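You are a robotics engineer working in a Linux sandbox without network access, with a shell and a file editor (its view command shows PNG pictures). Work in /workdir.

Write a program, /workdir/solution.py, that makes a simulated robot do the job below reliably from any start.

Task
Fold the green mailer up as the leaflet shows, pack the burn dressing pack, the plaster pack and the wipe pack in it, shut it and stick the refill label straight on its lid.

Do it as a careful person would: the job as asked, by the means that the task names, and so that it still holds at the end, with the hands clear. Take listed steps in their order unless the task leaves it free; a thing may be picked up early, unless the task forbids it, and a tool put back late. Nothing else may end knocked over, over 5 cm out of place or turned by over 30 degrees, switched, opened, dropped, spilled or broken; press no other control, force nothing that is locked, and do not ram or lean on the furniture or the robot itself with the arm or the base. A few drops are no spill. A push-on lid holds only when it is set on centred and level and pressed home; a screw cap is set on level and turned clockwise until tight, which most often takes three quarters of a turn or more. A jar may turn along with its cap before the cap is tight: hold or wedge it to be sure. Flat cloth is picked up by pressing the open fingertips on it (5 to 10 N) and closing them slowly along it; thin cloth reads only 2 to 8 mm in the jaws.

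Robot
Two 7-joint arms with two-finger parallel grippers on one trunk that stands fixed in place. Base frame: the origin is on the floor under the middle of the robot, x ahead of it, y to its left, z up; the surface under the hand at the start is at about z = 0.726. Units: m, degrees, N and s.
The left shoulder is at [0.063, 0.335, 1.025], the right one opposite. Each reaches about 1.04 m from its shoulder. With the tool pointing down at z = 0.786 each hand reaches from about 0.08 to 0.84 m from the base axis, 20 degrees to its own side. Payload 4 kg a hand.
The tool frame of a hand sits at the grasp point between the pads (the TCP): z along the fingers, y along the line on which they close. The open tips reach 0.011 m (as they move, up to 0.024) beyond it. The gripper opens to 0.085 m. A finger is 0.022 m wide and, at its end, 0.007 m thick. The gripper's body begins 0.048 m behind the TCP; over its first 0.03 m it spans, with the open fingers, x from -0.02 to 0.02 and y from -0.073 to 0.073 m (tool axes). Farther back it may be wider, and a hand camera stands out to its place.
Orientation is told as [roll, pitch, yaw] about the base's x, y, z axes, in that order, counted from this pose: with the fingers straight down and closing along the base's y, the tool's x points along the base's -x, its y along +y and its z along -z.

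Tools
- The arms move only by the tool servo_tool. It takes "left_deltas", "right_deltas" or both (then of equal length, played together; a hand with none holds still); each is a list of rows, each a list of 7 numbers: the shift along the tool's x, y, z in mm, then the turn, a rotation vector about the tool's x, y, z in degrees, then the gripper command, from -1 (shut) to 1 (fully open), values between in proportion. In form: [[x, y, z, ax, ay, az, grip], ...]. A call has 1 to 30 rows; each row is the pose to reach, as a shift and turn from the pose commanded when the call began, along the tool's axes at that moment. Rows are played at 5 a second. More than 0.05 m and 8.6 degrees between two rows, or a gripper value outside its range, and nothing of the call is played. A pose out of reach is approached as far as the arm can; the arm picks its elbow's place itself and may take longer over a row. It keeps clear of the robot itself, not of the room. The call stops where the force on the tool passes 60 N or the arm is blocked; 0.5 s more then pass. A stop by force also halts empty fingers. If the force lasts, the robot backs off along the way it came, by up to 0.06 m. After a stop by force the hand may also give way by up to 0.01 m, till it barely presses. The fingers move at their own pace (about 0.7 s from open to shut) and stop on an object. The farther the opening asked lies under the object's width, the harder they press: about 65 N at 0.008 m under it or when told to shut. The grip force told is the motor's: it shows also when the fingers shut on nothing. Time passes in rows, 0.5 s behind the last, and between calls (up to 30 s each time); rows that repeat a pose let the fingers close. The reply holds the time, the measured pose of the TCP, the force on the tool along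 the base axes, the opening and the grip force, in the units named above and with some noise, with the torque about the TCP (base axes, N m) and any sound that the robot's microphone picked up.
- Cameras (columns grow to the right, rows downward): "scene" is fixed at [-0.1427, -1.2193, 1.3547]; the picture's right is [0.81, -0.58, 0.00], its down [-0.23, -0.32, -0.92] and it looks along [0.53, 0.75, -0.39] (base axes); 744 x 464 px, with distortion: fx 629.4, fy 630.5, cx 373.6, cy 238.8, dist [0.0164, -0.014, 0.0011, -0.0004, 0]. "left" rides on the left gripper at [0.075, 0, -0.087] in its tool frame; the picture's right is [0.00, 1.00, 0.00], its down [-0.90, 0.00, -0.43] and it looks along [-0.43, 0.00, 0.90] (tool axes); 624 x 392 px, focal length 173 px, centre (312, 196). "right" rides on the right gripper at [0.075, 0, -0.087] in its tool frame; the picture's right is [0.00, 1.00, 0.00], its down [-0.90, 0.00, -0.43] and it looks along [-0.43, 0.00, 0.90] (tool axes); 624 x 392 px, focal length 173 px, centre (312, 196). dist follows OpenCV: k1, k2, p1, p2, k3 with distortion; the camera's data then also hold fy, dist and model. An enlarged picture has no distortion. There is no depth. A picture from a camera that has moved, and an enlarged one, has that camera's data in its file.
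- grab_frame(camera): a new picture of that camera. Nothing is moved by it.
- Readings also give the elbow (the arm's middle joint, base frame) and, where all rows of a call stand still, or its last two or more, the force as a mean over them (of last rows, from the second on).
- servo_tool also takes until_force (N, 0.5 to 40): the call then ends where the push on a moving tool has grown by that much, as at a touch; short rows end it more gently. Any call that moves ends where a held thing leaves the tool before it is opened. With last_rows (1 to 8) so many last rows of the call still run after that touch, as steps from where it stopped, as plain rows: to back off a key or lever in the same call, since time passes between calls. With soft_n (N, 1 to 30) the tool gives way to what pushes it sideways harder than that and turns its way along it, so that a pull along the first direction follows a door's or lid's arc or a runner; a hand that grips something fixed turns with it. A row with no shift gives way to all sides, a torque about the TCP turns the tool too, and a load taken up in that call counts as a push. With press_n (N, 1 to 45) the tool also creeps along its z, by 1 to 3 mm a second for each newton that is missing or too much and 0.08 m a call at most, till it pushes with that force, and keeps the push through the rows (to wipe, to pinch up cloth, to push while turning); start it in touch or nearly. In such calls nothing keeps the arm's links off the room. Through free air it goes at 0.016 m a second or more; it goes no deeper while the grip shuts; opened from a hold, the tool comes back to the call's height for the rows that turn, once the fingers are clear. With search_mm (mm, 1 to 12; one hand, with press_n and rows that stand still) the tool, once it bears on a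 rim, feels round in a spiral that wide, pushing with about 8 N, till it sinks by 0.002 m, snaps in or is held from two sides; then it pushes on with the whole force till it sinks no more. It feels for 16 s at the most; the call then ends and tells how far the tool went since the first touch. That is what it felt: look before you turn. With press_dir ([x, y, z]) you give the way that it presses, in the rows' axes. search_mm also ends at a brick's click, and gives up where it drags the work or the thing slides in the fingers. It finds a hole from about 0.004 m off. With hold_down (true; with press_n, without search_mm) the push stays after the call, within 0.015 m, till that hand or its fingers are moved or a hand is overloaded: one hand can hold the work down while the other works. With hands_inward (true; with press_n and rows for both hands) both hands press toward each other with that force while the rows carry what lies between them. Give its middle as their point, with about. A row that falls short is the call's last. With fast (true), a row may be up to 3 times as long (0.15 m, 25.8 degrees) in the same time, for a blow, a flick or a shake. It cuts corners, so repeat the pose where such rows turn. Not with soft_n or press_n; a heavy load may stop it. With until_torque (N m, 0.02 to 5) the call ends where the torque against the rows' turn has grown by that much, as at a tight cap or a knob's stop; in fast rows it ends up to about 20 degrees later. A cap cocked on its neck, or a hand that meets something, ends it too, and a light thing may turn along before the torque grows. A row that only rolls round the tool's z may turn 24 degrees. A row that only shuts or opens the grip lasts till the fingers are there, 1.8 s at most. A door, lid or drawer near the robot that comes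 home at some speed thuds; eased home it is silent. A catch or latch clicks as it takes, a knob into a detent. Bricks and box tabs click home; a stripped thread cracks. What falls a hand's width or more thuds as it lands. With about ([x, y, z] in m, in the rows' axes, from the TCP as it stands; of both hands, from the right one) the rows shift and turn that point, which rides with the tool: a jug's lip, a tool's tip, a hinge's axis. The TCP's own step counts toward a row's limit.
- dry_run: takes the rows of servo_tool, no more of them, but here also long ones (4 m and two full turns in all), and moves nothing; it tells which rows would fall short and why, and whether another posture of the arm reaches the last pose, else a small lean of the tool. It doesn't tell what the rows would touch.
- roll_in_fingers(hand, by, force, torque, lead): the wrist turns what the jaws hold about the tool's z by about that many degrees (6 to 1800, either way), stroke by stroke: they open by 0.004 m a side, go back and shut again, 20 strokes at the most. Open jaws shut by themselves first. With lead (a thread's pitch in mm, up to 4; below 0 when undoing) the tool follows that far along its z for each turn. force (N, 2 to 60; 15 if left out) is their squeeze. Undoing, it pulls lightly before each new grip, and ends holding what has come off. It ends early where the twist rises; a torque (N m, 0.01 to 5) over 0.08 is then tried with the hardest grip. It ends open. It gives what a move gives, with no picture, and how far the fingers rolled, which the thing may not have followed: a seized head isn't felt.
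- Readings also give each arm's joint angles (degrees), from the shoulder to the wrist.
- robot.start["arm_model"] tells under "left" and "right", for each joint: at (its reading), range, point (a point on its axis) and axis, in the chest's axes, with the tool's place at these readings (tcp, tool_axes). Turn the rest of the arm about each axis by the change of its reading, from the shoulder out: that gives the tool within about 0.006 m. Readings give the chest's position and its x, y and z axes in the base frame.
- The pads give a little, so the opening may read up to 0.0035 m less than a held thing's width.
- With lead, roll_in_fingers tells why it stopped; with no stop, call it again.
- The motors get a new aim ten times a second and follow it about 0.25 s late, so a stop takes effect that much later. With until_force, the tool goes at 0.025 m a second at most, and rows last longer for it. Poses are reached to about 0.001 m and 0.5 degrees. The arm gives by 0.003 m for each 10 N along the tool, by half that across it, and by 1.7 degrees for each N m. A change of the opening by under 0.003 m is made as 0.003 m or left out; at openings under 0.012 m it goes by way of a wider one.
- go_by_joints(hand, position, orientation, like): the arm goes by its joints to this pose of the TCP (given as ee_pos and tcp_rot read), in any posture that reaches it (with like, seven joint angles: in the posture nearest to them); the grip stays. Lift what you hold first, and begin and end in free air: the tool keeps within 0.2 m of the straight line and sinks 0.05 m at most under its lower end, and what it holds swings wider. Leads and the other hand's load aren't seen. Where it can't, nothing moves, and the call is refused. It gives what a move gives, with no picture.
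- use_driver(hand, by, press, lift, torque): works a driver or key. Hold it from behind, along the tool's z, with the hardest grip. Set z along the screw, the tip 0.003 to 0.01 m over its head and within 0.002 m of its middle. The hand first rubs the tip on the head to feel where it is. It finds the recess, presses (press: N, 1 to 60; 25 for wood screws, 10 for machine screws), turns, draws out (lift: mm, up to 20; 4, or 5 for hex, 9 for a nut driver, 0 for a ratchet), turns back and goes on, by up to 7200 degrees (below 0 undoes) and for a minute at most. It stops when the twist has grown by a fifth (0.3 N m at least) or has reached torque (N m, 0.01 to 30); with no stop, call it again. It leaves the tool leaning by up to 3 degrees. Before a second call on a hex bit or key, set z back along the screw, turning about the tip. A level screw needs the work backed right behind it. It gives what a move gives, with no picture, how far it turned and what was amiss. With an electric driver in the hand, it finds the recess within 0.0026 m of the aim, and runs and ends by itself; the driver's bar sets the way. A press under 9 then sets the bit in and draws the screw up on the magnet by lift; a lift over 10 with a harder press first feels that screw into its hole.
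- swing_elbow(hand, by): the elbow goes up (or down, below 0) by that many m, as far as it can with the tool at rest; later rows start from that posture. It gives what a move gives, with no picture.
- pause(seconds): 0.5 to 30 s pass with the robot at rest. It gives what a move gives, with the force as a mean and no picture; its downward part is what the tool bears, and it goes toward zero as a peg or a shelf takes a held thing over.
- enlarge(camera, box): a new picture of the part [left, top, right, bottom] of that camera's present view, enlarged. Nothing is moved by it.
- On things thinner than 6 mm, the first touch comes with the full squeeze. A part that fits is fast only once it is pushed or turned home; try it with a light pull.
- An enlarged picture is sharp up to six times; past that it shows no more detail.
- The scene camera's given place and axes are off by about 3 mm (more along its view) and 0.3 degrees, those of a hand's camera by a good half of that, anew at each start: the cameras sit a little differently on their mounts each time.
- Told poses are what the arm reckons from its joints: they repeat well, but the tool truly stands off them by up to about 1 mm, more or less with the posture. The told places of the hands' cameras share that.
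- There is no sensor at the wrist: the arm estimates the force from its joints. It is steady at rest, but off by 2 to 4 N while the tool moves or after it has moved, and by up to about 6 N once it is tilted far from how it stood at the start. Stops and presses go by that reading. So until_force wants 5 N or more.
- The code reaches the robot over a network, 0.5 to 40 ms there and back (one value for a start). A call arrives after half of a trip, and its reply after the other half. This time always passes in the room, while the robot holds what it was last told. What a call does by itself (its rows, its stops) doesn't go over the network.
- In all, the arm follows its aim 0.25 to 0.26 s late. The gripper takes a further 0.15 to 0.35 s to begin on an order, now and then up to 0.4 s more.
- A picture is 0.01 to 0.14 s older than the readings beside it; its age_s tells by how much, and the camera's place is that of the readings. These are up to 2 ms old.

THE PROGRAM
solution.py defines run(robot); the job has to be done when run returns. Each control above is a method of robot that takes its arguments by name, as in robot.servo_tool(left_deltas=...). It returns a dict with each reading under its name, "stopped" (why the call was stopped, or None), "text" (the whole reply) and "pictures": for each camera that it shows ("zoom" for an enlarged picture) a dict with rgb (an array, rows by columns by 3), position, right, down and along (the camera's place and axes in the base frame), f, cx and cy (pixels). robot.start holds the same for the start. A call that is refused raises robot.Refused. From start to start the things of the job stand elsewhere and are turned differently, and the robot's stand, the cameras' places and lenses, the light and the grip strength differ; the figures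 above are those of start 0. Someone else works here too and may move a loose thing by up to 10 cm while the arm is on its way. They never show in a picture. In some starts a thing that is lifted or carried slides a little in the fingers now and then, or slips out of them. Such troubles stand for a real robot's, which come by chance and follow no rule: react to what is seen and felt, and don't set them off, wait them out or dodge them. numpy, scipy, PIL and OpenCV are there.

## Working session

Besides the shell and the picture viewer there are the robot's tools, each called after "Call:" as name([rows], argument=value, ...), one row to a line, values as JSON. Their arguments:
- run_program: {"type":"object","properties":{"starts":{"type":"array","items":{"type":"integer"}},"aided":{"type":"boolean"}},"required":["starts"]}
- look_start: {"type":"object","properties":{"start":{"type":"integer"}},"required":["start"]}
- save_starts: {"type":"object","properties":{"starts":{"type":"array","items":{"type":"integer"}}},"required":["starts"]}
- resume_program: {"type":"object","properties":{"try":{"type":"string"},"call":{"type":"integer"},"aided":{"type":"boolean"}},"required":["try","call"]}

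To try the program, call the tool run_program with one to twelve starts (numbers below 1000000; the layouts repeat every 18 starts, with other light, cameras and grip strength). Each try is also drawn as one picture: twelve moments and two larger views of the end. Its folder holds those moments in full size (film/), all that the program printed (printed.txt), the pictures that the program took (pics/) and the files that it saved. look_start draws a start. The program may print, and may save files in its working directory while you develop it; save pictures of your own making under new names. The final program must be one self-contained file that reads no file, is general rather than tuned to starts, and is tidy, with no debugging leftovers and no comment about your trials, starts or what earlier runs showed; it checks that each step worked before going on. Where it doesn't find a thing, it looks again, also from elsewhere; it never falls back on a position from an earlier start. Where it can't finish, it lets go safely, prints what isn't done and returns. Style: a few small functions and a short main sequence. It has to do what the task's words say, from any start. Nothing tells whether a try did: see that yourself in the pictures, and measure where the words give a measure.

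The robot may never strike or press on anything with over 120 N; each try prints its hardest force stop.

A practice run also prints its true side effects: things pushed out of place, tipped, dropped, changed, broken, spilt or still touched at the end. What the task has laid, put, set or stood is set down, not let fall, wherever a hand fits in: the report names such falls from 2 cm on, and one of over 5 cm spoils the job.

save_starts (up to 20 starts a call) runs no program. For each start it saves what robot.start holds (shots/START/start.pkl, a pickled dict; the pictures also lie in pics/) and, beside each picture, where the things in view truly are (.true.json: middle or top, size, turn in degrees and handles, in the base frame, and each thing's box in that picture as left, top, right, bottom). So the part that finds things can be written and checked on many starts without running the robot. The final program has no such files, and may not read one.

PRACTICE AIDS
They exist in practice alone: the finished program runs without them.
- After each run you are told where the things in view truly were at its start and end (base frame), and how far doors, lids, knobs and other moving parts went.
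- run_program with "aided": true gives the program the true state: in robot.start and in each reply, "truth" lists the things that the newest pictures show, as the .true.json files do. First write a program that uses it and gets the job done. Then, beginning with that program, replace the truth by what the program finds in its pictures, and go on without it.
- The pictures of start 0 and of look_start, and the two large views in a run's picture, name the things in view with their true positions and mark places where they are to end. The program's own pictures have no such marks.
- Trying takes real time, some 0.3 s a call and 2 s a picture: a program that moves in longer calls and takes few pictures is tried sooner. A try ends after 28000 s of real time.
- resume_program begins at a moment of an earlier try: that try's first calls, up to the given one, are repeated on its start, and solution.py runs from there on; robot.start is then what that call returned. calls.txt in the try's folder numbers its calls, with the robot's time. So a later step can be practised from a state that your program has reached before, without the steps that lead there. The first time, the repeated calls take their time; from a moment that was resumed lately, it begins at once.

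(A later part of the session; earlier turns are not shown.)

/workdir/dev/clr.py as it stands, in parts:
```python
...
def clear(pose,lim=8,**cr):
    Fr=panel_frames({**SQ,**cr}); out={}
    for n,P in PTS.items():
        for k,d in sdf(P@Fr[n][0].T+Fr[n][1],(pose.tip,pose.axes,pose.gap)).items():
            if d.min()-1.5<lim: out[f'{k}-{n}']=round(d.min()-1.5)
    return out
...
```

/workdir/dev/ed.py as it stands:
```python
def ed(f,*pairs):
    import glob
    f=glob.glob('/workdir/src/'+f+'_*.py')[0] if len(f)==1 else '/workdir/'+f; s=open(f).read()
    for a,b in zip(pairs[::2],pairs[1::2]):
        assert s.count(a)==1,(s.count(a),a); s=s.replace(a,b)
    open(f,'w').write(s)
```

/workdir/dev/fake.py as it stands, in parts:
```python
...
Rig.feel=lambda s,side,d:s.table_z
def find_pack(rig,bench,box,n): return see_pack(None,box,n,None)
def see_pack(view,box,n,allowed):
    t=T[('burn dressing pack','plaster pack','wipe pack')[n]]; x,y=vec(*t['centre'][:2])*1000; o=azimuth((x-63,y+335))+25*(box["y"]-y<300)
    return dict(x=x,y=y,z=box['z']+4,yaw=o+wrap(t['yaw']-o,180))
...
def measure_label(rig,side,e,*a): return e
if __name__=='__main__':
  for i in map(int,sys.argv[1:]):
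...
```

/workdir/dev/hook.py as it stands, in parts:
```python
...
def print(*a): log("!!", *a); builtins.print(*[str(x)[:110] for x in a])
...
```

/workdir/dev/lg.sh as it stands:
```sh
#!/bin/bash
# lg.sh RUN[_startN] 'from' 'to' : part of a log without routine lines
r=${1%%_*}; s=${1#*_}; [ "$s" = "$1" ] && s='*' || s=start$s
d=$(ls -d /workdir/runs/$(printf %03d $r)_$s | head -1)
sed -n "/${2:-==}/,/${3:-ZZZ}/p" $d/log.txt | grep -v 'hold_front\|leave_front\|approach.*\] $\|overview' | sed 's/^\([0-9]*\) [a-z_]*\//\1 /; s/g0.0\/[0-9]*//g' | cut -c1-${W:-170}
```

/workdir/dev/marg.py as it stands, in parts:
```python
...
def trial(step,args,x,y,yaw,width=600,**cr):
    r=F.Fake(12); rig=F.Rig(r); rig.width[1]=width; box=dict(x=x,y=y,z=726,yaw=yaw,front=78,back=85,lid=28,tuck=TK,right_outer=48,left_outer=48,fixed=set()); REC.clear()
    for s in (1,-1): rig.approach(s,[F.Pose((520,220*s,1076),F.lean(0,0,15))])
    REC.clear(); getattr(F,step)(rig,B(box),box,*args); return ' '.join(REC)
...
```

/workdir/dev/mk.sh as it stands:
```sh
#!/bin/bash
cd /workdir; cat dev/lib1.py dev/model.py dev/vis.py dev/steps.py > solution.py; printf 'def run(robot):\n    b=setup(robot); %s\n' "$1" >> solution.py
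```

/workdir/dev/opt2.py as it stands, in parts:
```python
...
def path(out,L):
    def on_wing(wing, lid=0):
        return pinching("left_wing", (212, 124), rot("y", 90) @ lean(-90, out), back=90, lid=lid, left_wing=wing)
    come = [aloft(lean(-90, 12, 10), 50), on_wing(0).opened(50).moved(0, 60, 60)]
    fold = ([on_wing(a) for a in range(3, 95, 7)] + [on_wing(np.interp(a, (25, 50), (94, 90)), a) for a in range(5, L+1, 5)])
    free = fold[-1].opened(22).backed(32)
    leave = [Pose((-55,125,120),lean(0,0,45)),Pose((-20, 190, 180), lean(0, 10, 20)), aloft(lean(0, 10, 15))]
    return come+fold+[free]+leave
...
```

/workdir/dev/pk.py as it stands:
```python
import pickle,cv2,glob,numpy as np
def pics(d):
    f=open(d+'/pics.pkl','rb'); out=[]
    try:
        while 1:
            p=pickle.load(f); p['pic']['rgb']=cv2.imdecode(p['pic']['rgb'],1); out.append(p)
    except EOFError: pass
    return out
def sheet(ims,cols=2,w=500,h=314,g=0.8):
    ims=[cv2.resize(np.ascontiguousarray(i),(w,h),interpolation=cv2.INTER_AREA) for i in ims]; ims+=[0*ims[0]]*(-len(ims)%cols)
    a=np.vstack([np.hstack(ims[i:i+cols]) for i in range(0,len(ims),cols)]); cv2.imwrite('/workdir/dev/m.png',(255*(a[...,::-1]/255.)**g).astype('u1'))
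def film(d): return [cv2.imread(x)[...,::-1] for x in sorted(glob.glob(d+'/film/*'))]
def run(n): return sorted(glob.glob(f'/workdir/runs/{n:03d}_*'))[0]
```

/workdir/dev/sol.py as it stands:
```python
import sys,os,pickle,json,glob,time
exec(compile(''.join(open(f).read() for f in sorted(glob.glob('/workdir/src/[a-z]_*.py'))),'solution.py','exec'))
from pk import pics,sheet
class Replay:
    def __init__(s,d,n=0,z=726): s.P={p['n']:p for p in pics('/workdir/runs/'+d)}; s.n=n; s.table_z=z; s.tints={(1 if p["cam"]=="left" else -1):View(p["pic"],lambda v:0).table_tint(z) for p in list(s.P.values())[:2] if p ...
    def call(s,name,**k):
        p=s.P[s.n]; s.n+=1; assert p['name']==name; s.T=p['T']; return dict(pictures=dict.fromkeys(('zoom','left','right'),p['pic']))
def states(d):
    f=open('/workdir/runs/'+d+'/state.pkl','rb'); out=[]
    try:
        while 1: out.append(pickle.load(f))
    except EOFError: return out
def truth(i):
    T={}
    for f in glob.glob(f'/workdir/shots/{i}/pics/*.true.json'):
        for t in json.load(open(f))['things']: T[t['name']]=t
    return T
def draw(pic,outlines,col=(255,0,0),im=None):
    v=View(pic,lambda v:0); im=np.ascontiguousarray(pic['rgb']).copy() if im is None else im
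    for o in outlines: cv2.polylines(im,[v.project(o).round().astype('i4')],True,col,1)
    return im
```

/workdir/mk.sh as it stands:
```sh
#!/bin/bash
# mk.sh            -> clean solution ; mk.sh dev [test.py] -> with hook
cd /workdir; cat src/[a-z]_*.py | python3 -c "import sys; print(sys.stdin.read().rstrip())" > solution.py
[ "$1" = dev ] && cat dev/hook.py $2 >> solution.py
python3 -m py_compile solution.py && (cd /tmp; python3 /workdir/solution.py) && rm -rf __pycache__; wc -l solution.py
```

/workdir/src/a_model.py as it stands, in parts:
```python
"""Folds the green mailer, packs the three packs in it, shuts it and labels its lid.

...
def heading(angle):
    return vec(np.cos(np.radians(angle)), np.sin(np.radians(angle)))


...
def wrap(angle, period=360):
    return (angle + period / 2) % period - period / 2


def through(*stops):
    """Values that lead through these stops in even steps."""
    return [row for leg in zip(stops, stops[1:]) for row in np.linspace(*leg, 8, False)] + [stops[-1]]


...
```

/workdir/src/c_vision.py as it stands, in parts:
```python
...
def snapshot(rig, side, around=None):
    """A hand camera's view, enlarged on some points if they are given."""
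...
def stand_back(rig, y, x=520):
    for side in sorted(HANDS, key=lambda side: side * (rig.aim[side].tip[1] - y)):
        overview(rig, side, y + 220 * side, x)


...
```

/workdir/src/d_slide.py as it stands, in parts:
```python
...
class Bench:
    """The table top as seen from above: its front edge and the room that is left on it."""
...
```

```bash
cd /workdir && cat > /tmp/e.py <<'E'
import sys; sys.path.insert(0,'/workdir/dev')
from ed import ed
ed('g','near = min(lid + tuck / 2 - 82, 22)','near = np.clip(lid + tuck / 2 - 82, 3, 22)','heading(tuck)[1], 45)','heading(tuck)[1], 46)',
'''through((min(box["lid"], 55), 54, 72), (half, 114, 48),
                                             (half + 3, 120, 48), (62, 120, 48), (70, 106, 48))]''','''through(
        (min(box["lid"], 55), 54, 72), (55, 70, 70), (half, 114, 48), (half + 3, 120, 48),
        (62, 120, 48), (70, 106, 48))]''')
E
python3 /tmp/e.py; ./mk.sh; cd dev; sed -i 's/lid=28,tuck=TK/lid=28+TK\/4,tuck=TK/' marg.py; python3 marg.py shut_lid 555,-44,0 575,30,0; cd ..; W=170 dev/lg.sh 76_48 '== fold the back' '== fold the right ears' | head -24; cat > /tmp/a.py <<'E'
from sol import *
import multiprocessing as mp
d='076_start48'; R=Replay(d); S=states(d); box=S[-1][3]; R.table_z=box['z']
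ns=[n for n,p in R.P.items() if 'stack' in p['who'] and 'see_pack' in p['who'] and p['name']=='grab_frame']; print(ns)
n=ns[2]; t=R.P[n]['T']['wipe pack']; pack=dict(x=t['centre'][0]*1000,y=t['centre'][1]*1000,z=box['z'],yaw=t['yaw']); print(pack)
R.n=n; v=snapshot(R,-1); print(R.tints)
R.n=n-6 if n-6 in R.P else n; print([k for k in R.P if n-10<k<n+3])
sheet([R.P[n]['pic']['rgb'],np.dstack([(v.scores['blue']*127+128).astype('u1')]*3)]+[R.P[k]['pic']['rgb'] for k in R.P if n-5<k<n],2,500,314,1)
E
cd dev; python3 - < /tmp/a.py
```

```text
1365 solution.py
555,-44,0 R30:q6@11/75 L23:q6@9/24
575,30,0 R30:q6@11/75 L9:str@9/24
== fold the back wall after call 38
45 fold_back:826 t128 R[69,-202,139]F[1,0,0]g45.4/0 box[544,7,-6,0] 
46 fold_back:827 t131 L[-62,51,80]F[0,-1,0]g2.9/32 box[554,16,-25,6] F=87 liw=1 low=2 lwt=1 rlw=1
47 pinch:370 t132 R[120,-168,95]F[0,0,0]g45.4/0 box[554,16,-25,6] 
48 pinch:371 t134 R[101,-128,85]F[1,-1,0]g45.4/0 box[554,16,-25,6] B=1
49 pinch:372 t136 R[102,-128,85]F[1,-1,0] box[554,16,-25,6] 
!! Trying to fold the back wall: the jaws missed the card.
50 feel:341 t139 L[-61,46,65]F[0,-1,1]g2.9/32 box[555,20,-26,1] B=0 F=90 >> stopped in row 11 (left hand): the force on the tool changed by as much as was asked; the comm
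51 release:382 t140 L[-61,46,65]F[1,-1,-1]g22.7/0 box[555,20,-26,0] F=82 low=0
52 release:383 t142 L[-61,87,107]F[1,0,0]g22.7/0 box[555,20,-26,0] 
53 let_go:397 t145 L[-62,87,310]F[2,0,-2]g22.7/0 box[555,20,-26,0] 
54 release:382 t147 R[105,-131,85]F[1,-1,0] box[555,20,-26,0] 
55 release:383 t148 R[130,-183,99]F[1,1,-2] box[555,20,-26,0] 
56 let_go:397 t151 R[130,-184,309]F[1,-1,-1] box[555,20,-26,0] 
  LOOK err [1.5, -2.5, -0.1, 0.0]  2s
== fold the back wall after call 64
65 approach:361 t178 L[-18,228,309]F[0,-2,-1] q[-31,52,-73,58,29,84,94] box[555,20,-26,0] lbe=1
71 fold_back:826 t197 R[134,-169,138]F[0,-1,0]g45.7/0 box[557,19,-26,0] 
72 fold_back:827 t199 L[-61,53,81]F[2,0,-2]g2.9/31 box[564,23,-26,15] F=86 liw=4 low=2 lwt=5
73 pinch:370 t200 R[124,-163,94]F[1,-1,-1]g45.7/0 box[564,23,-26,15] F=87 liw=5
74 pinch:371 t202 R[104,-123,84]F[1,0,-1]g45.7/0 box[564,23,-26,15] 
75 pinch:372 t204 R[105,-123,84]F[0,0,0]g3.2/30 box[564,23,-26,15] F=89 lwt=4 rbe=0
79 fold_back:830 t216 R[61,-128,45]F[-1,1,2]g3.2/30 box[592,8,-4,1] B=95 F=80 rbe=-4 row=1
80 fold_back:830 t220 R[36,-123,42]F[2,-2,7]g3.6/31 box[587,4,0,1] B=146 rbe=-34 row=0
[235, 236, 277, 278, 313, 332, 351, 370, 389]
{'x': 642.0, 'y': -442.0, 'z': np.float64(724.3832192447006), 'yaw': 146.0}
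{1: array([-3.8577514e-03, -2.5074011e-01,  5.1104460e+00], dtype=float32), -1: array([ 0.05969878, -0.21659978,  4.932146  ], dtype=float32)}
[268, 269, 272, 273, 274, 277, 278, 279]
```

View /workdir/dev/m.png

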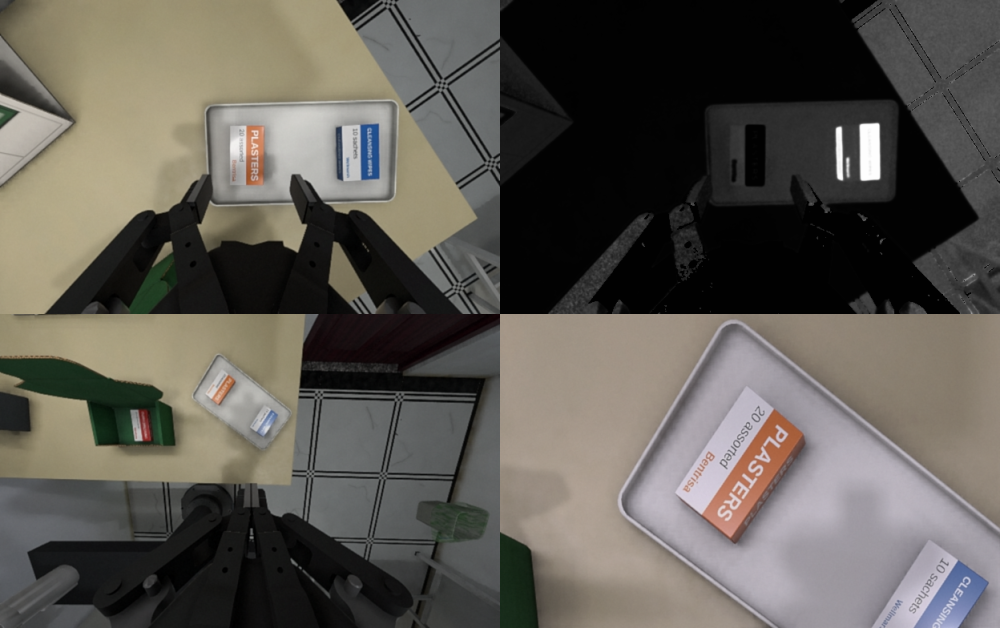

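```bash
cd /workdir/dev; cat > t9.py <<'E'
"""replay of all pack finds of recorded runs"""
from sol import *
import multiprocessing as mp
NAMES=['burn dressing pack','plaster pack','wipe pack']
_s=search; SC=[]
def search(*a,**k): r=_s(*a,**k); SC.append(r[1]); return r
def overview(*a): pass
def one(d):
    R=Replay(d); S=states(d); out=d[-7:]; last=0
    for n,p in R.P.items():
        if 'find_pack' in p['who'] and p['name']=='grab_frame' and n>last+3:
            last=n; s=[s for s in S if s[1]<n][-1]; k=[x in s[0] for x in NAMES].index(True); b=Bench.__new__(Bench); b.__dict__.update(s[2]); R.n=n; R.table_z=s[4]; SC.clear()
            m=p['T']['green mailer']; box=dict(s[3],x=m['centre'][0]*1000,y=m['centre'][1]*1000); t=p['T'][NAMES[k]]
            try: f=find_pack(R,b,box,k); out+=f" | {np.hypot(f['x']-t['centre'][0]*1000,f['y']-t['centre'][1]*1000):4.1f} {wrap(f['yaw']-t['yaw']+90,180):3.0f} s{min(SC):.2f}"
            except Exception as e: out+=f' | {type(e).__name__} {np.round(SC,2)}'
    return out
if __name__=='__main__':
    for o in mp.Pool(6).map(one,[os.path.basename(x) for a in sys.argv[1:] for x in sorted(glob.glob(f'/workdir/runs/{a}*'))]): print(o)
E
python3 t9.py 076; W=200 ../dev/lg.sh 76_48 '== pack the wipe' '!!' | head -5
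```

```text
start18 | AttributeError [] | AttributeError [] | AttributeError [] | AttributeError []
start24 | AttributeError [] | AttributeError [] | AttributeError [] | AttributeError []
start35 | AttributeError [] | AttributeError [] | AttributeError [] | AttributeError []
start37 | AttributeError [] | AttributeError [] | AttributeError [] | AttributeError []
start38 | AttributeError [] | AttributeError [] | AttributeError [] | AttributeError []
start39 | AttributeError [] | AttributeError [] | AttributeError [] | AttributeError []
start40 | AttributeError [] | AttributeError [] | AttributeError [] | AttributeError []
start41 | AttributeError [] | AttributeError [] | AttributeError [] | AttributeError [] | AttributeError []
start43
start48 | AttributeError [] | AttributeError [] | AttributeError [] | AttributeError [] | AttributeError [] | AttributeError [] | AttributeError [] | AttributeError []
start49 | AttributeError [] | AttributeError [] | AttributeError [] | AttributeError []
start50 | AttributeError [] | AttributeError [] | AttributeError [] | AttributeError []
== pack the wipe pack after call 305
312 stack:1042 t698 R[-4,-388,94]F[1,2,0]g74.9/0 box[627,-44,0,0] 
!! Trying to pack the wipe pack: the pack is no longer there.
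== pack the wipe pack after call 324
331 stack:1042 t722 R[-4,-388,95]F[0,2,1]g74.2/0 box[627,-44,0,0] 
```

```bash
cd /workdir/dev; sed -i 's/^def one(d):/import sol; sol.overview=overview; sol.search=search\ndef one(d):/; s/n>last+3/n>last+4/' t9.py; python3 t9.py 076
```

```text
start18 |  2.3 -90 s0.62 |  2.7 -90 s0.81 |  2.2 -89 s0.87
start24 |  1.9 -89 s0.75 |  1.3  90 s0.89 |  1.5 -89 s0.80
start35 |  0.8  90 s0.59 |  0.5 -89 s0.68 |  0.9  90 s0.97
start37 |  1.8  89 s0.47 |  1.7  89 s0.56 |  1.7  90 s0.68
start38 |  3.8  90 s0.55 |  4.0  90 s0.57 |  3.8 -90 s0.82
start39 |  1.0  90 s0.59 |  0.5 -90 s0.72 |  1.8  90 s0.74
start40 |  1.7 -90 s0.69 |  3.2 -90 s0.82 |  3.6 -90 s0.70
start41 |  2.5 -89 s0.80 |  1.8 -88 s0.86 |  2.7 -90 s0.92 |  2.0 -89 s0.92
start43
start48 |  4.9 -90 s0.71 |  6.5  90 s0.78 |  3.0  90 s0.53 |  3.0  90 s0.53 |  3.1 -90 s0.54 |  3.0 -90 s0.53 |  3.4  90 s0.54
start49 |  3.5  90 s0.59 |  2.9 -90 s0.76 |  4.6 -90 s0.56
start50 |  5.2  89 s0.46 |  4.7 -90 s0.55 |  5.1  89 s0.70
```

```bash
cd /workdir && cat > /tmp/e.py <<'E'
import sys; sys.path.insert(0,'/workdir/dev')
from ed import ed
ed('f','for y, x in ((-400, 520), (-280, 600), (-520, 480), (-150, 450)):','for y, x in np.roll([(-400, 520), (-280, 600), (-520, 480), (-150, 450)], -rig.retries, 0):')
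ed('h','for y, x in ((330, 520), (250, 600), (420, 480)):','for y, x in np.roll([(330, 520), (250, 600), (420, 480)], -rig.retries, 0):')
ed('z','''    for number in range(5):
        try:
            if number:
                stand_back(rig, box["y"])''','''    for rig.retries in range(5):
        try:
            if rig.retries:
                stand_back(rig, np.clip(box["y"], -200, 200))''')
ed('b','self.holding, self.clicks, self.tints = {}, 0, {}','self.holding, self.tints, self.clicks, self.retries = {}, {}, 0, 0')
E
python3 /tmp/e.py; ./mk.sh; (cd dev; python3 fake.py 3 | tail -5); ./mk.sh dev
```

```text
1365 solution.py
3 [(500, -23), (535, -23), (600, -16), (549, -112), (630, -44), (555, -44)] 572.0 
1447 solution.py
```

Call:
run_program(starts=[54,57,67,61,66,59,60,63,64,65,69,70], aided=true)

```text
start 54: the program ran to its end; ended at 958 s after 422 calls; force stops 0; side effects: none; picture: runs/077_start54/film.png
truly, at the start (base frame, m): green mailer middle [0.608, -0.09, 0.727], turned -118.0 degrees; burn dressing pack middle [0.599, -0.557, 0.737], turned 122.0 degrees; green mailer inside top [0.611, -0.092, 0.728], turned -118.0 degrees; plaster pack middle [0.67, -0.513, 0.737], turned 120.0 degrees; wipe pack middle [0.527, -0.602, 0.737], turned 124.0 degrees; refill label middle [0.563, 0.205, 0.8], turned -102.0 degrees; green mailer right inner wall middle [0.511, -0.274, 0.727], turned to 0.0 degrees (shut 90.0, open 0.0); green mailer front wall middle [0.523, -0.045, 0.727], turned to 0.0 degrees (shut 90.0, open 0.0); green mailer right wall top middle [0.528, -0.241, 0.727], turned to 0.0 degrees (shut 90.0, open 0.0); green mailer right front ear middle [0.467, -0.154, 0.727], turned to -0.0 degrees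 (shut 90.0, open 0.0); green mailer left front ear middle [0.581, 0.063, 0.727], turned to -0.0 degrees (shut 90.0, open 0.0); green mailer right outer wall middle [0.546, -0.208, 0.727], turned to 0.0 degrees (shut 90.0, open 0.0); refill tray middle [0.599, -0.557, 0.732], turned 122.0 degrees; label feeder middle [0.599, 0.197, 0.763], turned -102.0 degrees; green mailer right back ear middle [0.634, -0.242, 0.727], turned to 0.0 degrees (shut 90.0, open 0.0); green mailer left outer wall middle [0.67, 0.028, 0.727], turned to 0.0 degrees (shut 90.0, open 0.0)
truly, at the end (base frame, m): refill label middle [0.635, -0.06, 0.796], turned -91.0 degrees; green mailer lid middle [0.632, -0.043, 0.794], turned to 91.5 degrees (shut 90.0, open 0.0); green mailer right wall top middle [0.631, -0.138, 0.796], turned to 91.1 degrees (shut 90.0, open 0.0); green mailer left wall top middle [0.631, 0.052, 0.796], turned to 90.7 degrees (shut 90.0, open 0.0); green mailer front wall middle [0.57, -0.043, 0.761], turned to 89.4 degrees (shut 90.0, open 0.0); green mailer tuck flap middle [0.573, -0.043, 0.76], turned to 88.1 degrees (shut 90.0, open 0.0); green mailer right lid wing middle [0.633, -0.13, 0.768], turned to 89.1 degrees (shut 90.0, open 0.0); green mailer right inner wall middle [0.631, -0.134, 0.762], turned to 88.3 degrees (shut 90.0, open 0.0); green mailer back wall middle [0.693, -0.043, 0.762], turned to 90.7 degrees (shut 90.0, open 0.0); green mailer left lid wing middle [0.633, 0.044, 0.768], turned to 89.1 degrees (shut 90.0, open 0.0); green mailer right outer wall middle [0.631, -0.142, 0.762], turned to 89.6 degrees (shut 90.0, open 0.0); green mailer left inner wall middle [0.631, 0.048, 0.762], turned to 88.7 degrees (shut 90.0, open 0.0); green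 mailer left outer wall middle [0.631, 0.055, 0.762], turned to 89.6 degrees (shut 90.0, open 0.0); label feeder middle [0.599, 0.197, 0.763], turned -102.0 degrees; mailer leaflet middle [1.013, -0.159, 0.858], turned -98.0 degrees
truly, parts that move: green mailer right inner wall turns from 90 (shut) to 0 (open) degrees: 0 at the start, 0 to 103.3 on the way, 88.3 at the end; green mailer front wall turns from 90 (shut) to 0 (open) degrees: 0 at the start, 0 to 138.8 on the way, 89.4 at the end; green mailer right wall top turns from 90 (shut) to 0 (open) degrees: 0 at the start, 0 to 98.9 on the way, 91.1 at the end; green mailer right front ear turns from 90 (shut) to 0 (open) degrees: -0 at the start, -7.9 to 172 on the way, 89.5 at the end; green mailer left front ear turns from 90 (shut) to 0 (open) degrees: -0 at the start, -7.9 to 172 on the way, 90 at the end; green mailer right outer wall turns from 90 (shut) to 0 (open) degrees: 0 at the start, -0.3 to 90.5 on the way, 89.6 at the end; green mailer right back ear turns from 90 (shut) to 0 (open) degrees: 0 at the start, -34.8 to 120.5 on the way, 89.6 at the end; green mailer left outer wall turns from 90 (shut) to 0 (open) degrees: 0 at the start, -0.9 to 90.4 on the way, 89.6 at the end

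start 57: the program ran to its end; ended at 960 s after 430 calls; force stops 0; side effects: none; picture: runs/077_start57/film.png
truly, at the start (base frame, m): green mailer middle [0.562, -0.014, 0.733], turned -120.0 degrees; burn dressing pack middle [0.502, -0.464, 0.743], turned -5.0 degrees; green mailer inside top [0.565, -0.016, 0.734], turned -120.0 degrees; plaster pack middle [0.494, -0.547, 0.743], turned -7.0 degrees; wipe pack middle [0.509, -0.379, 0.743], turned -3.0 degrees; refill label middle [0.587, 0.291, 0.806], turned -61.0 degrees; refill tray middle [0.502, -0.464, 0.738], turned -5.0 degrees; green mailer front wall middle [0.479, 0.033, 0.733], turned to 0.0 degrees (shut 90.0, open 0.0); green mailer right front ear middle [0.419, -0.073, 0.733], turned to -0.0 degrees (shut 90.0, open 0.0); green mailer left front ear middle [0.541, 0.139, 0.733], turned to -0.0 degrees (shut 90.0, open 0.0); green mailer right outer wall middle [0.495, -0.13, 0.733], turned to 0.0 degrees (shut 90.0, open 0.0); green mailer right inner wall middle [0.458, -0.195, 0.733], turned to 0.0 degrees (shut 90.0, open 0.0); green mailer right wall top middle [0.477, -0.162, 0.733], turned to 0.0 degrees (shut 90.0, open 0.0); green mailer left outer wall middle [0.628, 0.101, 0.733], turned to 0.0 degrees (shut 90.0, open 0.0); green mailer right back ear middle [0.583, -0.168, 0.733], turned to 0.0 degrees (shut 90.0, open 0.0); green mailer back wall middle [0.645, -0.062, 0.733], turned to -0.0 degrees (shut 90.0, open 0.0)
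truly, at the end (base frame, m): refill label middle [0.633, -0.062, 0.802], turned -90.0 degrees; green mailer lid middle [0.629, -0.045, 0.8], turned to 91.5 degrees (shut 90.0, open 0.0); green mailer right wall top middle [0.628, -0.141, 0.802], turned to 90.9 degrees (shut 90.0, open 0.0); green mailer left wall top middle [0.628, 0.05, 0.802], turned to 90.1 degrees (shut 90.0, open 0.0); green mailer front wall middle [0.566, -0.045, 0.767], turned to 89.4 degrees (shut 90.0, open 0.0); green mailer tuck flap middle [0.569, -0.045, 0.766], turned to 88.1 degrees (shut 90.0, open 0.0); green mailer right lid wing middle [0.629, -0.133, 0.774], turned to 89.1 degrees (shut 90.0, open 0.0); green mailer back wall middle [0.689, -0.045, 0.768], turned to 90.7 degrees (shut 90.0, open 0.0); green mailer left lid wing middle [0.63, 0.042, 0.774], turned to 89.1 degrees (shut 90.0, open 0.0); green mailer right inner wall middle [0.628, -0.137, 0.768], turned to 88.5 degrees (shut 90.0, open 0.0); green mailer right outer wall middle [0.628, -0.144, 0.768], turned to 89.6 degrees (shut 90.0, open 0.0); green mailer left inner wall middle [0.628, 0.046, 0.768], turned to 89.3 degrees (shut 90.0, open 0.0); green mailer left outer wall middle [0.628, 0.053, 0.768], turned to 89.6 degrees (shut 90.0, open 0.0); label feeder middle [0.62, 0.309, 0.769], turned -61.0 degrees; mailer leaflet middle [1.006, -0.136, 0.864], turned -97.0 degrees
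truly, parts that move: green mailer front wall turns from 90 (shut) to 0 (open) degrees: 0 at the start, 0 to 141.2 on the way, 89.4 at the end; green mailer right front ear turns from 90 (shut) to 0 (open) degrees: -0 at the start, -13 to 172 on the way, 89.8 at the end; green mailer left front ear turns from 90 (shut) to 0 (open) degrees: -0 at the start, -13 to 172 on the way, 89.8 at the end; green mailer right outer wall turns from 90 (shut) to 0 (open) degrees: 0 at the start, -0.8 to 90.6 on the way, 89.6 at the end; green mailer right inner wall turns from 90 (shut) to 0 (open) degrees: 0 at the start, -0.2 to 100.2 on the way, 88.5 at the end; green mailer right wall top turns from 90 (shut) to 0 (open) degrees: 0 at the start, 0 to 98 on the way, 90.9 at the end; green mailer left outer wall turns from 90 (shut) to 0 (open) degrees: 0 at the start, 0 to 90.4 on the way, 89.6 at the end; green mailer right back ear turns from 90 (shut) to 0 (open) degrees: 0 at the start, -34.6 to 119.8 on the way, 89.6 at the end

start 67: the program ran to its end; ended at 916 s after 420 calls; force stops 0; side effects: none; picture: runs/077_start67/film.png
truly, at the start (base frame, m): green mailer middle [0.588, 0.103, 0.733], turned -81.0 degrees; burn dressing pack middle [0.665, -0.332, 0.744], turned -10.0 degrees; green mailer inside top [0.592, 0.104, 0.735], turned -81.0 degrees; plaster pack middle [0.651, -0.414, 0.744], turned -12.0 degrees; wipe pack middle [0.68, -0.248, 0.744], turned -8.0 degrees; refill label middle [0.463, 0.404, 0.807], turned -78.0 degrees; green mailer front wall middle [0.493, 0.087, 0.733], turned to 0.0 degrees (shut 90.0, open 0.0); green mailer left front ear middle [0.474, 0.208, 0.733], turned to -0.0 degrees (shut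 90.0, open 0.0); refill tray middle [0.665, -0.332, 0.739], turned -10.0 degrees; green mailer left outer wall middle [0.566, 0.234, 0.733], turned to 0.0 degrees (shut 90.0, open 0.0); green mailer right inner wall middle [0.622, -0.102, 0.733], turned to 0.0 degrees (shut 90.0, open 0.0); green mailer right front ear middle [0.514, -0.033, 0.733], turned to -0.0 degrees (shut 90.0, open 0.0); green mailer left wall top middle [0.56, 0.271, 0.733], turned to 0.0 degrees (shut 90.0, open 0.0); green mailer right wall top middle [0.615, -0.066, 0.733], turned to 0.0 degrees (shut 90.0, open 0.0); green mailer left inner wall middle [0.554, 0.308, 0.733], turned to 0.0 degrees (shut 90.0, open 0.0); green mailer right outer wall middle [0.609, -0.028, 0.733], turned to 0.0 degrees (shut 90.0, open 0.0)
truly, at the end (base frame, m): refill label middle [0.633, -0.022, 0.802], turned -92.0 degrees; green mailer lid middle [0.63, -0.005, 0.8], turned to 91.5 degrees (shut 90.0, open 0.0); green mailer right wall top middle [0.627, -0.101, 0.802], turned to 90.2 degrees (shut 90.0, open 0.0); green mailer left wall top middle [0.632, 0.09, 0.802], turned to 89.8 degrees (shut 90.0, open 0.0); green mailer front wall middle [0.568, -0.004, 0.767], turned to 89.4 degrees (shut 90.0, open 0.0); green mailer tuck flap middle [0.571, -0.004, 0.766], turned to 88.1 degrees (shut 90.0, open 0.0); green mailer right lid wing middle [0.628, -0.093, 0.774], turned to 89.1 degrees (shut 90.0, open 0.0); green mailer right inner wall middle [0.627, -0.097, 0.768], turned to 89.2 degrees (shut 90.0, open 0.0); green mailer back wall middle [0.691, -0.007, 0.768], turned to 90.7 degrees (shut 90.0, open 0.0); green mailer right outer wall middle [0.627, -0.104, 0.768], turned to 89.6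 degrees (shut 90.0, open 0.0); green mailer left lid wing middle [0.633, 0.082, 0.774], turned to 89.1 degrees (shut 90.0, open 0.0); green mailer left inner wall middle [0.632, 0.086, 0.768], turned to 89.6 degrees (shut 90.0, open 0.0); green mailer left outer wall middle [0.632, 0.093, 0.768], turned to 89.6 degrees (shut 90.0, open 0.0); label feeder middle [0.499, 0.411, 0.769], turned -78.0 degrees; refill tray middle [0.665, -0.332, 0.739], turned -10.0 degrees
truly, parts that move: green mailer front wall turns from 90 (shut) to 0 (open) degrees: 0 at the start, 0 to 139.2 on the way, 89.4 at the end; green mailer left front ear turns from 90 (shut) to 0 (open) degrees: -0 at the start, -8.7 to 171.8 on the way, 90 at the end; green mailer left outer wall turns from 90 (shut) to 0 (open) degrees: 0 at the start, -0.3 to 90.4 on the way, 89.6 at the end; green mailer right inner wall turns from 90 (shut) to 0 (open) degrees: 0 at the start, 0 to 104.2 on the way, 89.2 at the end; green mailer right front ear turns from 90 (shut) to 0 (open) degrees: -0 at the start, -8.7 to 172 on the way, 89.9 at the end; green mailer left wall top turns from 90 (shut) to 0 (open) degrees: 0 at the start, 0 to 99.2 on the way, 89.8 at the end; green mailer right wall top turns from 90 (shut) to 0 (open) degrees: 0 at the start, 0 to 99.1 on the way, 90.2 at the end; green mailer left inner wall turns from 90 (shut) to 0 (open) degrees: 0 at the start, -0.2 to 102.2 on the way, 89.6 at the end

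start 61: the program ran to its end; ended at 921 s after 411 calls; force stops 0; side effects: none; picture: runs/077_start61/film.png
truly, at the start (base frame, m): green mailer middle [0.558, 0.082, 0.723], turned -71.0 degrees; burn dressing pack middle [0.772, -0.388, 0.734], turned 172.0 degrees; green mailer inside top [0.562, 0.083, 0.725], turned -71.0 degrees; plaster pack middle [0.783, -0.306, 0.734], turned 170.0 degrees; wipe pack middle [0.761, -0.473, 0.734], turned 174.0 degrees; refill label middle [0.602, 0.397, 0.797], turned -109.0 degrees; green mailer left front ear middle [0.429, 0.168, 0.723], turned to -0.0 degrees (shut 90.0, open 0.0); green mailer left outer wall middle [0.516, 0.208, 0.723], turned to 0.0 degrees (shut 90.0, open 0.0); green mailer left wall top middle [0.504, 0.244, 0.723], turned to 0.0 degrees (shut 90.0, open 0.0); green mailer front wall middle [0.468, 0.051, 0.723], turned to 0.0 degrees (shut 90.0, open 0.0); green mailer left inner wall middle [0.492, 0.279, 0.723], turned to 0.0 degrees (shut 90.0, open 0.0); refill tray middle [0.772, -0.388, 0.729], turned 172.0 degrees; green mailer right inner wall middle [0.625, -0.115, 0.723], turned to 0.0 degrees (shut 90.0, open 0.0); green mailer left back ear middle [0.609, 0.229, 0.723], turned to 0.0 degrees (shut 90.0, open 0.0); green mailer back wall middle [0.649, 0.113, 0.723], turned to -0.0 degrees (shut 90.0, open 0.0); green mailer right wall top middle [0.613, -0.08, 0.723], turned to 0.0 degrees (shut 90.0, open 0.0)
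truly, at the end (base frame, m): refill label middle [0.633, -0.061, 0.792], turned -91.0 degrees; green mailer lid middle [0.628, -0.044, 0.79], turned to 91.5 degrees (shut 90.0, open 0.0); green mailer right wall top middle [0.628, -0.14, 0.792], turned to 90.4 degrees (shut 90.0, open 0.0); green mailer left wall top middle [0.628, 0.051, 0.792], turned to 90.9 degrees (shut 90.0, open 0.0); green mailer front wall middle [0.566, -0.044, 0.757], turned to 89.4 degrees (shut 90.0, open 0.0); green mailer tuck flap middle [0.569, -0.044, 0.756], turned to 88.1 degrees (shut 90.0, open 0.0); green mailer right lid wing middle [0.629, -0.132, 0.764], turned to 89.1 degrees (shut 90.0, open 0.0); green mailer back wall middle [0.689, -0.044, 0.758], turned to 90.7 degrees (shut 90.0, open 0.0); green mailer left lid wing middle [0.629, 0.043, 0.764], turned to 89.1 degrees (shut 90.0, open 0.0); green mailer right inner wall middle [0.628, -0.136, 0.758], turned to 89.0 degrees (shut 90.0, open 0.0); green mailer right outer wall middle [0.628, -0.143, 0.758], turned to 89.6 degrees (shut 90.0, open 0.0); green mailer left inner wall middle [0.628, 0.047, 0.758], turned to 88.6 degrees (shut 90.0, open 0.0); green mailer left outer wall middle [0.628, 0.054, 0.758], turned to 89.6 degrees (shut 90.0, open 0.0); label feeder middle [0.637, 0.385, 0.759], turned -109.0 degrees; refill tray middle [0.772, -0.388, 0.729], turned 172.0 degrees
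truly, parts that move: green mailer left front ear turns from 90 (shut) to 0 (open) degrees: -0 at the start, -10.7 to 172 on the way, 89.9 at the end; green mailer left outer wall turns from 90 (shut) to 0 (open) degrees: 0 at the start, 0 to 90.4 on the way, 89.6 at the end; green mailer left wall top turns from 90 (shut) to 0 (open) degrees: 0 at the start, 0 to 98.2 on the way, 90.9 at the end; green mailer front wall turns from 90 (shut) to 0 (open) degrees: 0 at the start, 0 to 140.1 on the way, 89.4 at the end; green mailer left inner wall turns from 90 (shut) to 0 (open) degrees: 0 at the start, -0.1 to 104.4 on the way, 88.6 at the end; green mailer right inner wall turns from 90 (shut) to 0 (open) degrees: 0 at the start, -0.1 to 101.3 on the way, 89 at the end; green mailer left back ear turns from 90 (shut) to 0 (open) degrees: 0 at the start, -16 to 122.2 on the way, 89.6 at the end; green mailer back wall turns from 90 (shut) to 0 (open) degrees: -0 at the start, -0.3 to 149.1 on the way, 90.7 at the end

start 66: the program ran to its end; ended at 913 s after 419 calls; force stops 0; side effects: none; picture: runs/077_start66/film.png
truly, at the start (base frame, m): green mailer middle [0.617, 0.078, 0.726], turned -88.0 degrees; burn dressing pack middle [0.692, -0.373, 0.737], turned 144.0 degrees; green mailer inside top [0.621, 0.078, 0.728], turned -88.0 degrees; plaster pack middle [0.741, -0.306, 0.737], turned 142.0 degrees; wipe pack middle [0.642, -0.442, 0.737], turned 146.0 degrees; refill label middle [0.638, 0.397, 0.8], turned -102.0 degrees; green mailer left front ear middle [0.519, 0.198, 0.726], turned to -0.0 degrees (shut 90.0, open 0.0); green mailer front wall middle [0.522, 0.075, 0.726], turned to 0.0 degrees (shut 90.0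, open 0.0); green mailer left outer wall middle [0.613, 0.211, 0.726], turned to 0.0 degrees (shut 90.0, open 0.0); green mailer left wall top middle [0.612, 0.249, 0.726], turned to 0.0 degrees (shut 90.0, open 0.0); green mailer left inner wall middle [0.611, 0.286, 0.726], turned to 0.0 degrees (shut 90.0, open 0.0); green mailer left back ear middle [0.708, 0.204, 0.726], turned to 0.0 degrees (shut 90.0, open 0.0); green mailer back wall middle [0.713, 0.081, 0.726], turned to -0.0 degrees (shut 90.0, open 0.0); green mailer right front ear middle [0.527, -0.047, 0.726], turned to -0.0 degrees (shut 90.0, open 0.0); label feeder middle [0.674, 0.389, 0.762], turned -102.0 degrees; green mailer right outer wall middle [0.621, -0.055, 0.726], turned to 0.0 degrees (shut 90.0, open 0.0)
truly, at the end (base frame, m): refill label middle [0.632, -0.062, 0.795], turned -91.0 degrees; green mailer lid middle [0.628, -0.044, 0.793], turned to 91.5 degrees (shut 90.0, open 0.0); green mailer right wall top middle [0.628, -0.139, 0.795], turned to 90.4 degrees (shut 90.0, open 0.0); green mailer left wall top middle [0.627, 0.051, 0.795], turned to 91.2 degrees (shut 90.0, open 0.0); green mailer front wall middle [0.566, -0.044, 0.761], turned to 89.4 degrees (shut 90.0, open 0.0); green mailer tuck flap middle [0.569, -0.044, 0.76], turned to 88.1 degrees (shut 90.0, open 0.0); green mailer right lid wing middle [0.629, -0.131, 0.767], turned to 89.1 degrees (shut 90.0, open 0.0); green mailer back wall middle [0.688, -0.044, 0.761], turned to 90.7 degrees (shut 90.0, open 0.0); green mailer right inner wall middle [0.628, -0.135, 0.761], turned to 89.1 degrees (shut 90.0, open 0.0); green mailer left lid wing middle [0.628, 0.043, 0.767], turned to 89.1 degrees (shut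 90.0, open 0.0); green mailer right outer wall middle [0.628, -0.143, 0.761], turned to 89.6 degrees (shut 90.0, open 0.0); green mailer left inner wall middle [0.627, 0.047, 0.761], turned to 88.2 degrees (shut 90.0, open 0.0); green mailer left outer wall middle [0.627, 0.054, 0.761], turned to 89.6 degrees (shut 90.0, open 0.0); label feeder middle [0.674, 0.389, 0.762], turned -102.0 degrees; refill tray middle [0.692, -0.373, 0.732], turned 144.0 degrees
truly, parts that move: green mailer left front ear turns from 90 (shut) to 0 (open) degrees: -0 at the start, -13.8 to 172 on the way, 89.9 at the end; green mailer front wall turns from 90 (shut) to 0 (open) degrees: 0 at the start, 0 to 141.6 on the way, 89.4 at the end; green mailer left outer wall turns from 90 (shut) to 0 (open) degrees: 0 at the start, 0 to 90.4 on the way, 89.6 at the end; green mailer left wall top turns from 90 (shut) to 0 (open) degrees: 0 at the start, 0 to 98.9 on the way, 91.2 at the end; green mailer left inner wall turns from 90 (shut) to 0 (open) degrees: 0 at the start, 0 to 101.1 on the way, 88.2 at the end; green mailer left back ear turns from 90 (shut) to 0 (open) degrees: 0 at the start, -16.4 to 120.8 on the way, 89.6 at the end; green mailer back wall turns from 90 (shut) to 0 (open) degrees: -0 at the start, -0.2 to 149.2 on the way, 90.7 at the end; green mailer right front ear turns from 90 (shut) to 0 (open) degrees: -0 at the start, -13.8 to 171 on the way, 89.5 at the end

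start 59: the program ran to its end; ended at 954 s after 427 calls; force stops 0; side effects: none; picture: runs/077_start59/film.png
truly, at the start (base frame, m): green mailer middle [0.598, 0.013, 0.727], turned -53.0 degrees; burn dressing pack middle [0.643, -0.429, 0.737], turned 110.0 degrees; green mailer inside top [0.601, 0.015, 0.728], turned -53.0 degrees; plaster pack middle [0.721, -0.401, 0.737], turned 108.0 degrees; wipe pack middle [0.563, -0.458, 0.737], turned 112.0 degrees; refill label middle [0.471, 0.314, 0.8], turned -77.0 degrees; green mailer left front ear middle [0.449, 0.054, 0.727], turned to -0.0 degrees (shut 90.0, open 0.0); green mailer left outer wall middle [0.518, 0.119, 0.727], turned to 0.0 degrees (shut 90.0, open 0.0); green mailer left wall top middle [0.496, 0.15, 0.727], turned to 0.0 degrees (shut 90.0, open 0.0); green mailer front wall middle [0.521, -0.045, 0.727], turned to 0.0 degrees (shut 90.0, open 0.0); refill tray middle [0.643, -0.429, 0.732], turned 110.0 degrees; green mailer left inner wall middle [0.473, 0.179, 0.727], turned to 0.0 degrees (shut 90.0, open 0.0); green mailer left back ear middle [0.6, 0.168, 0.727], turned to 0.0 degrees (shut 90.0, open 0.0); green mailer right front ear middle [0.595, -0.142, 0.727], turned to -0.0 degrees (shut 90.0, open 0.0); green mailer back wall middle [0.675, 0.07, 0.727], turned to -0.0 degrees (shut 90.0, open 0.0); label feeder middle [0.507, 0.322, 0.763], turned -77.0 degrees
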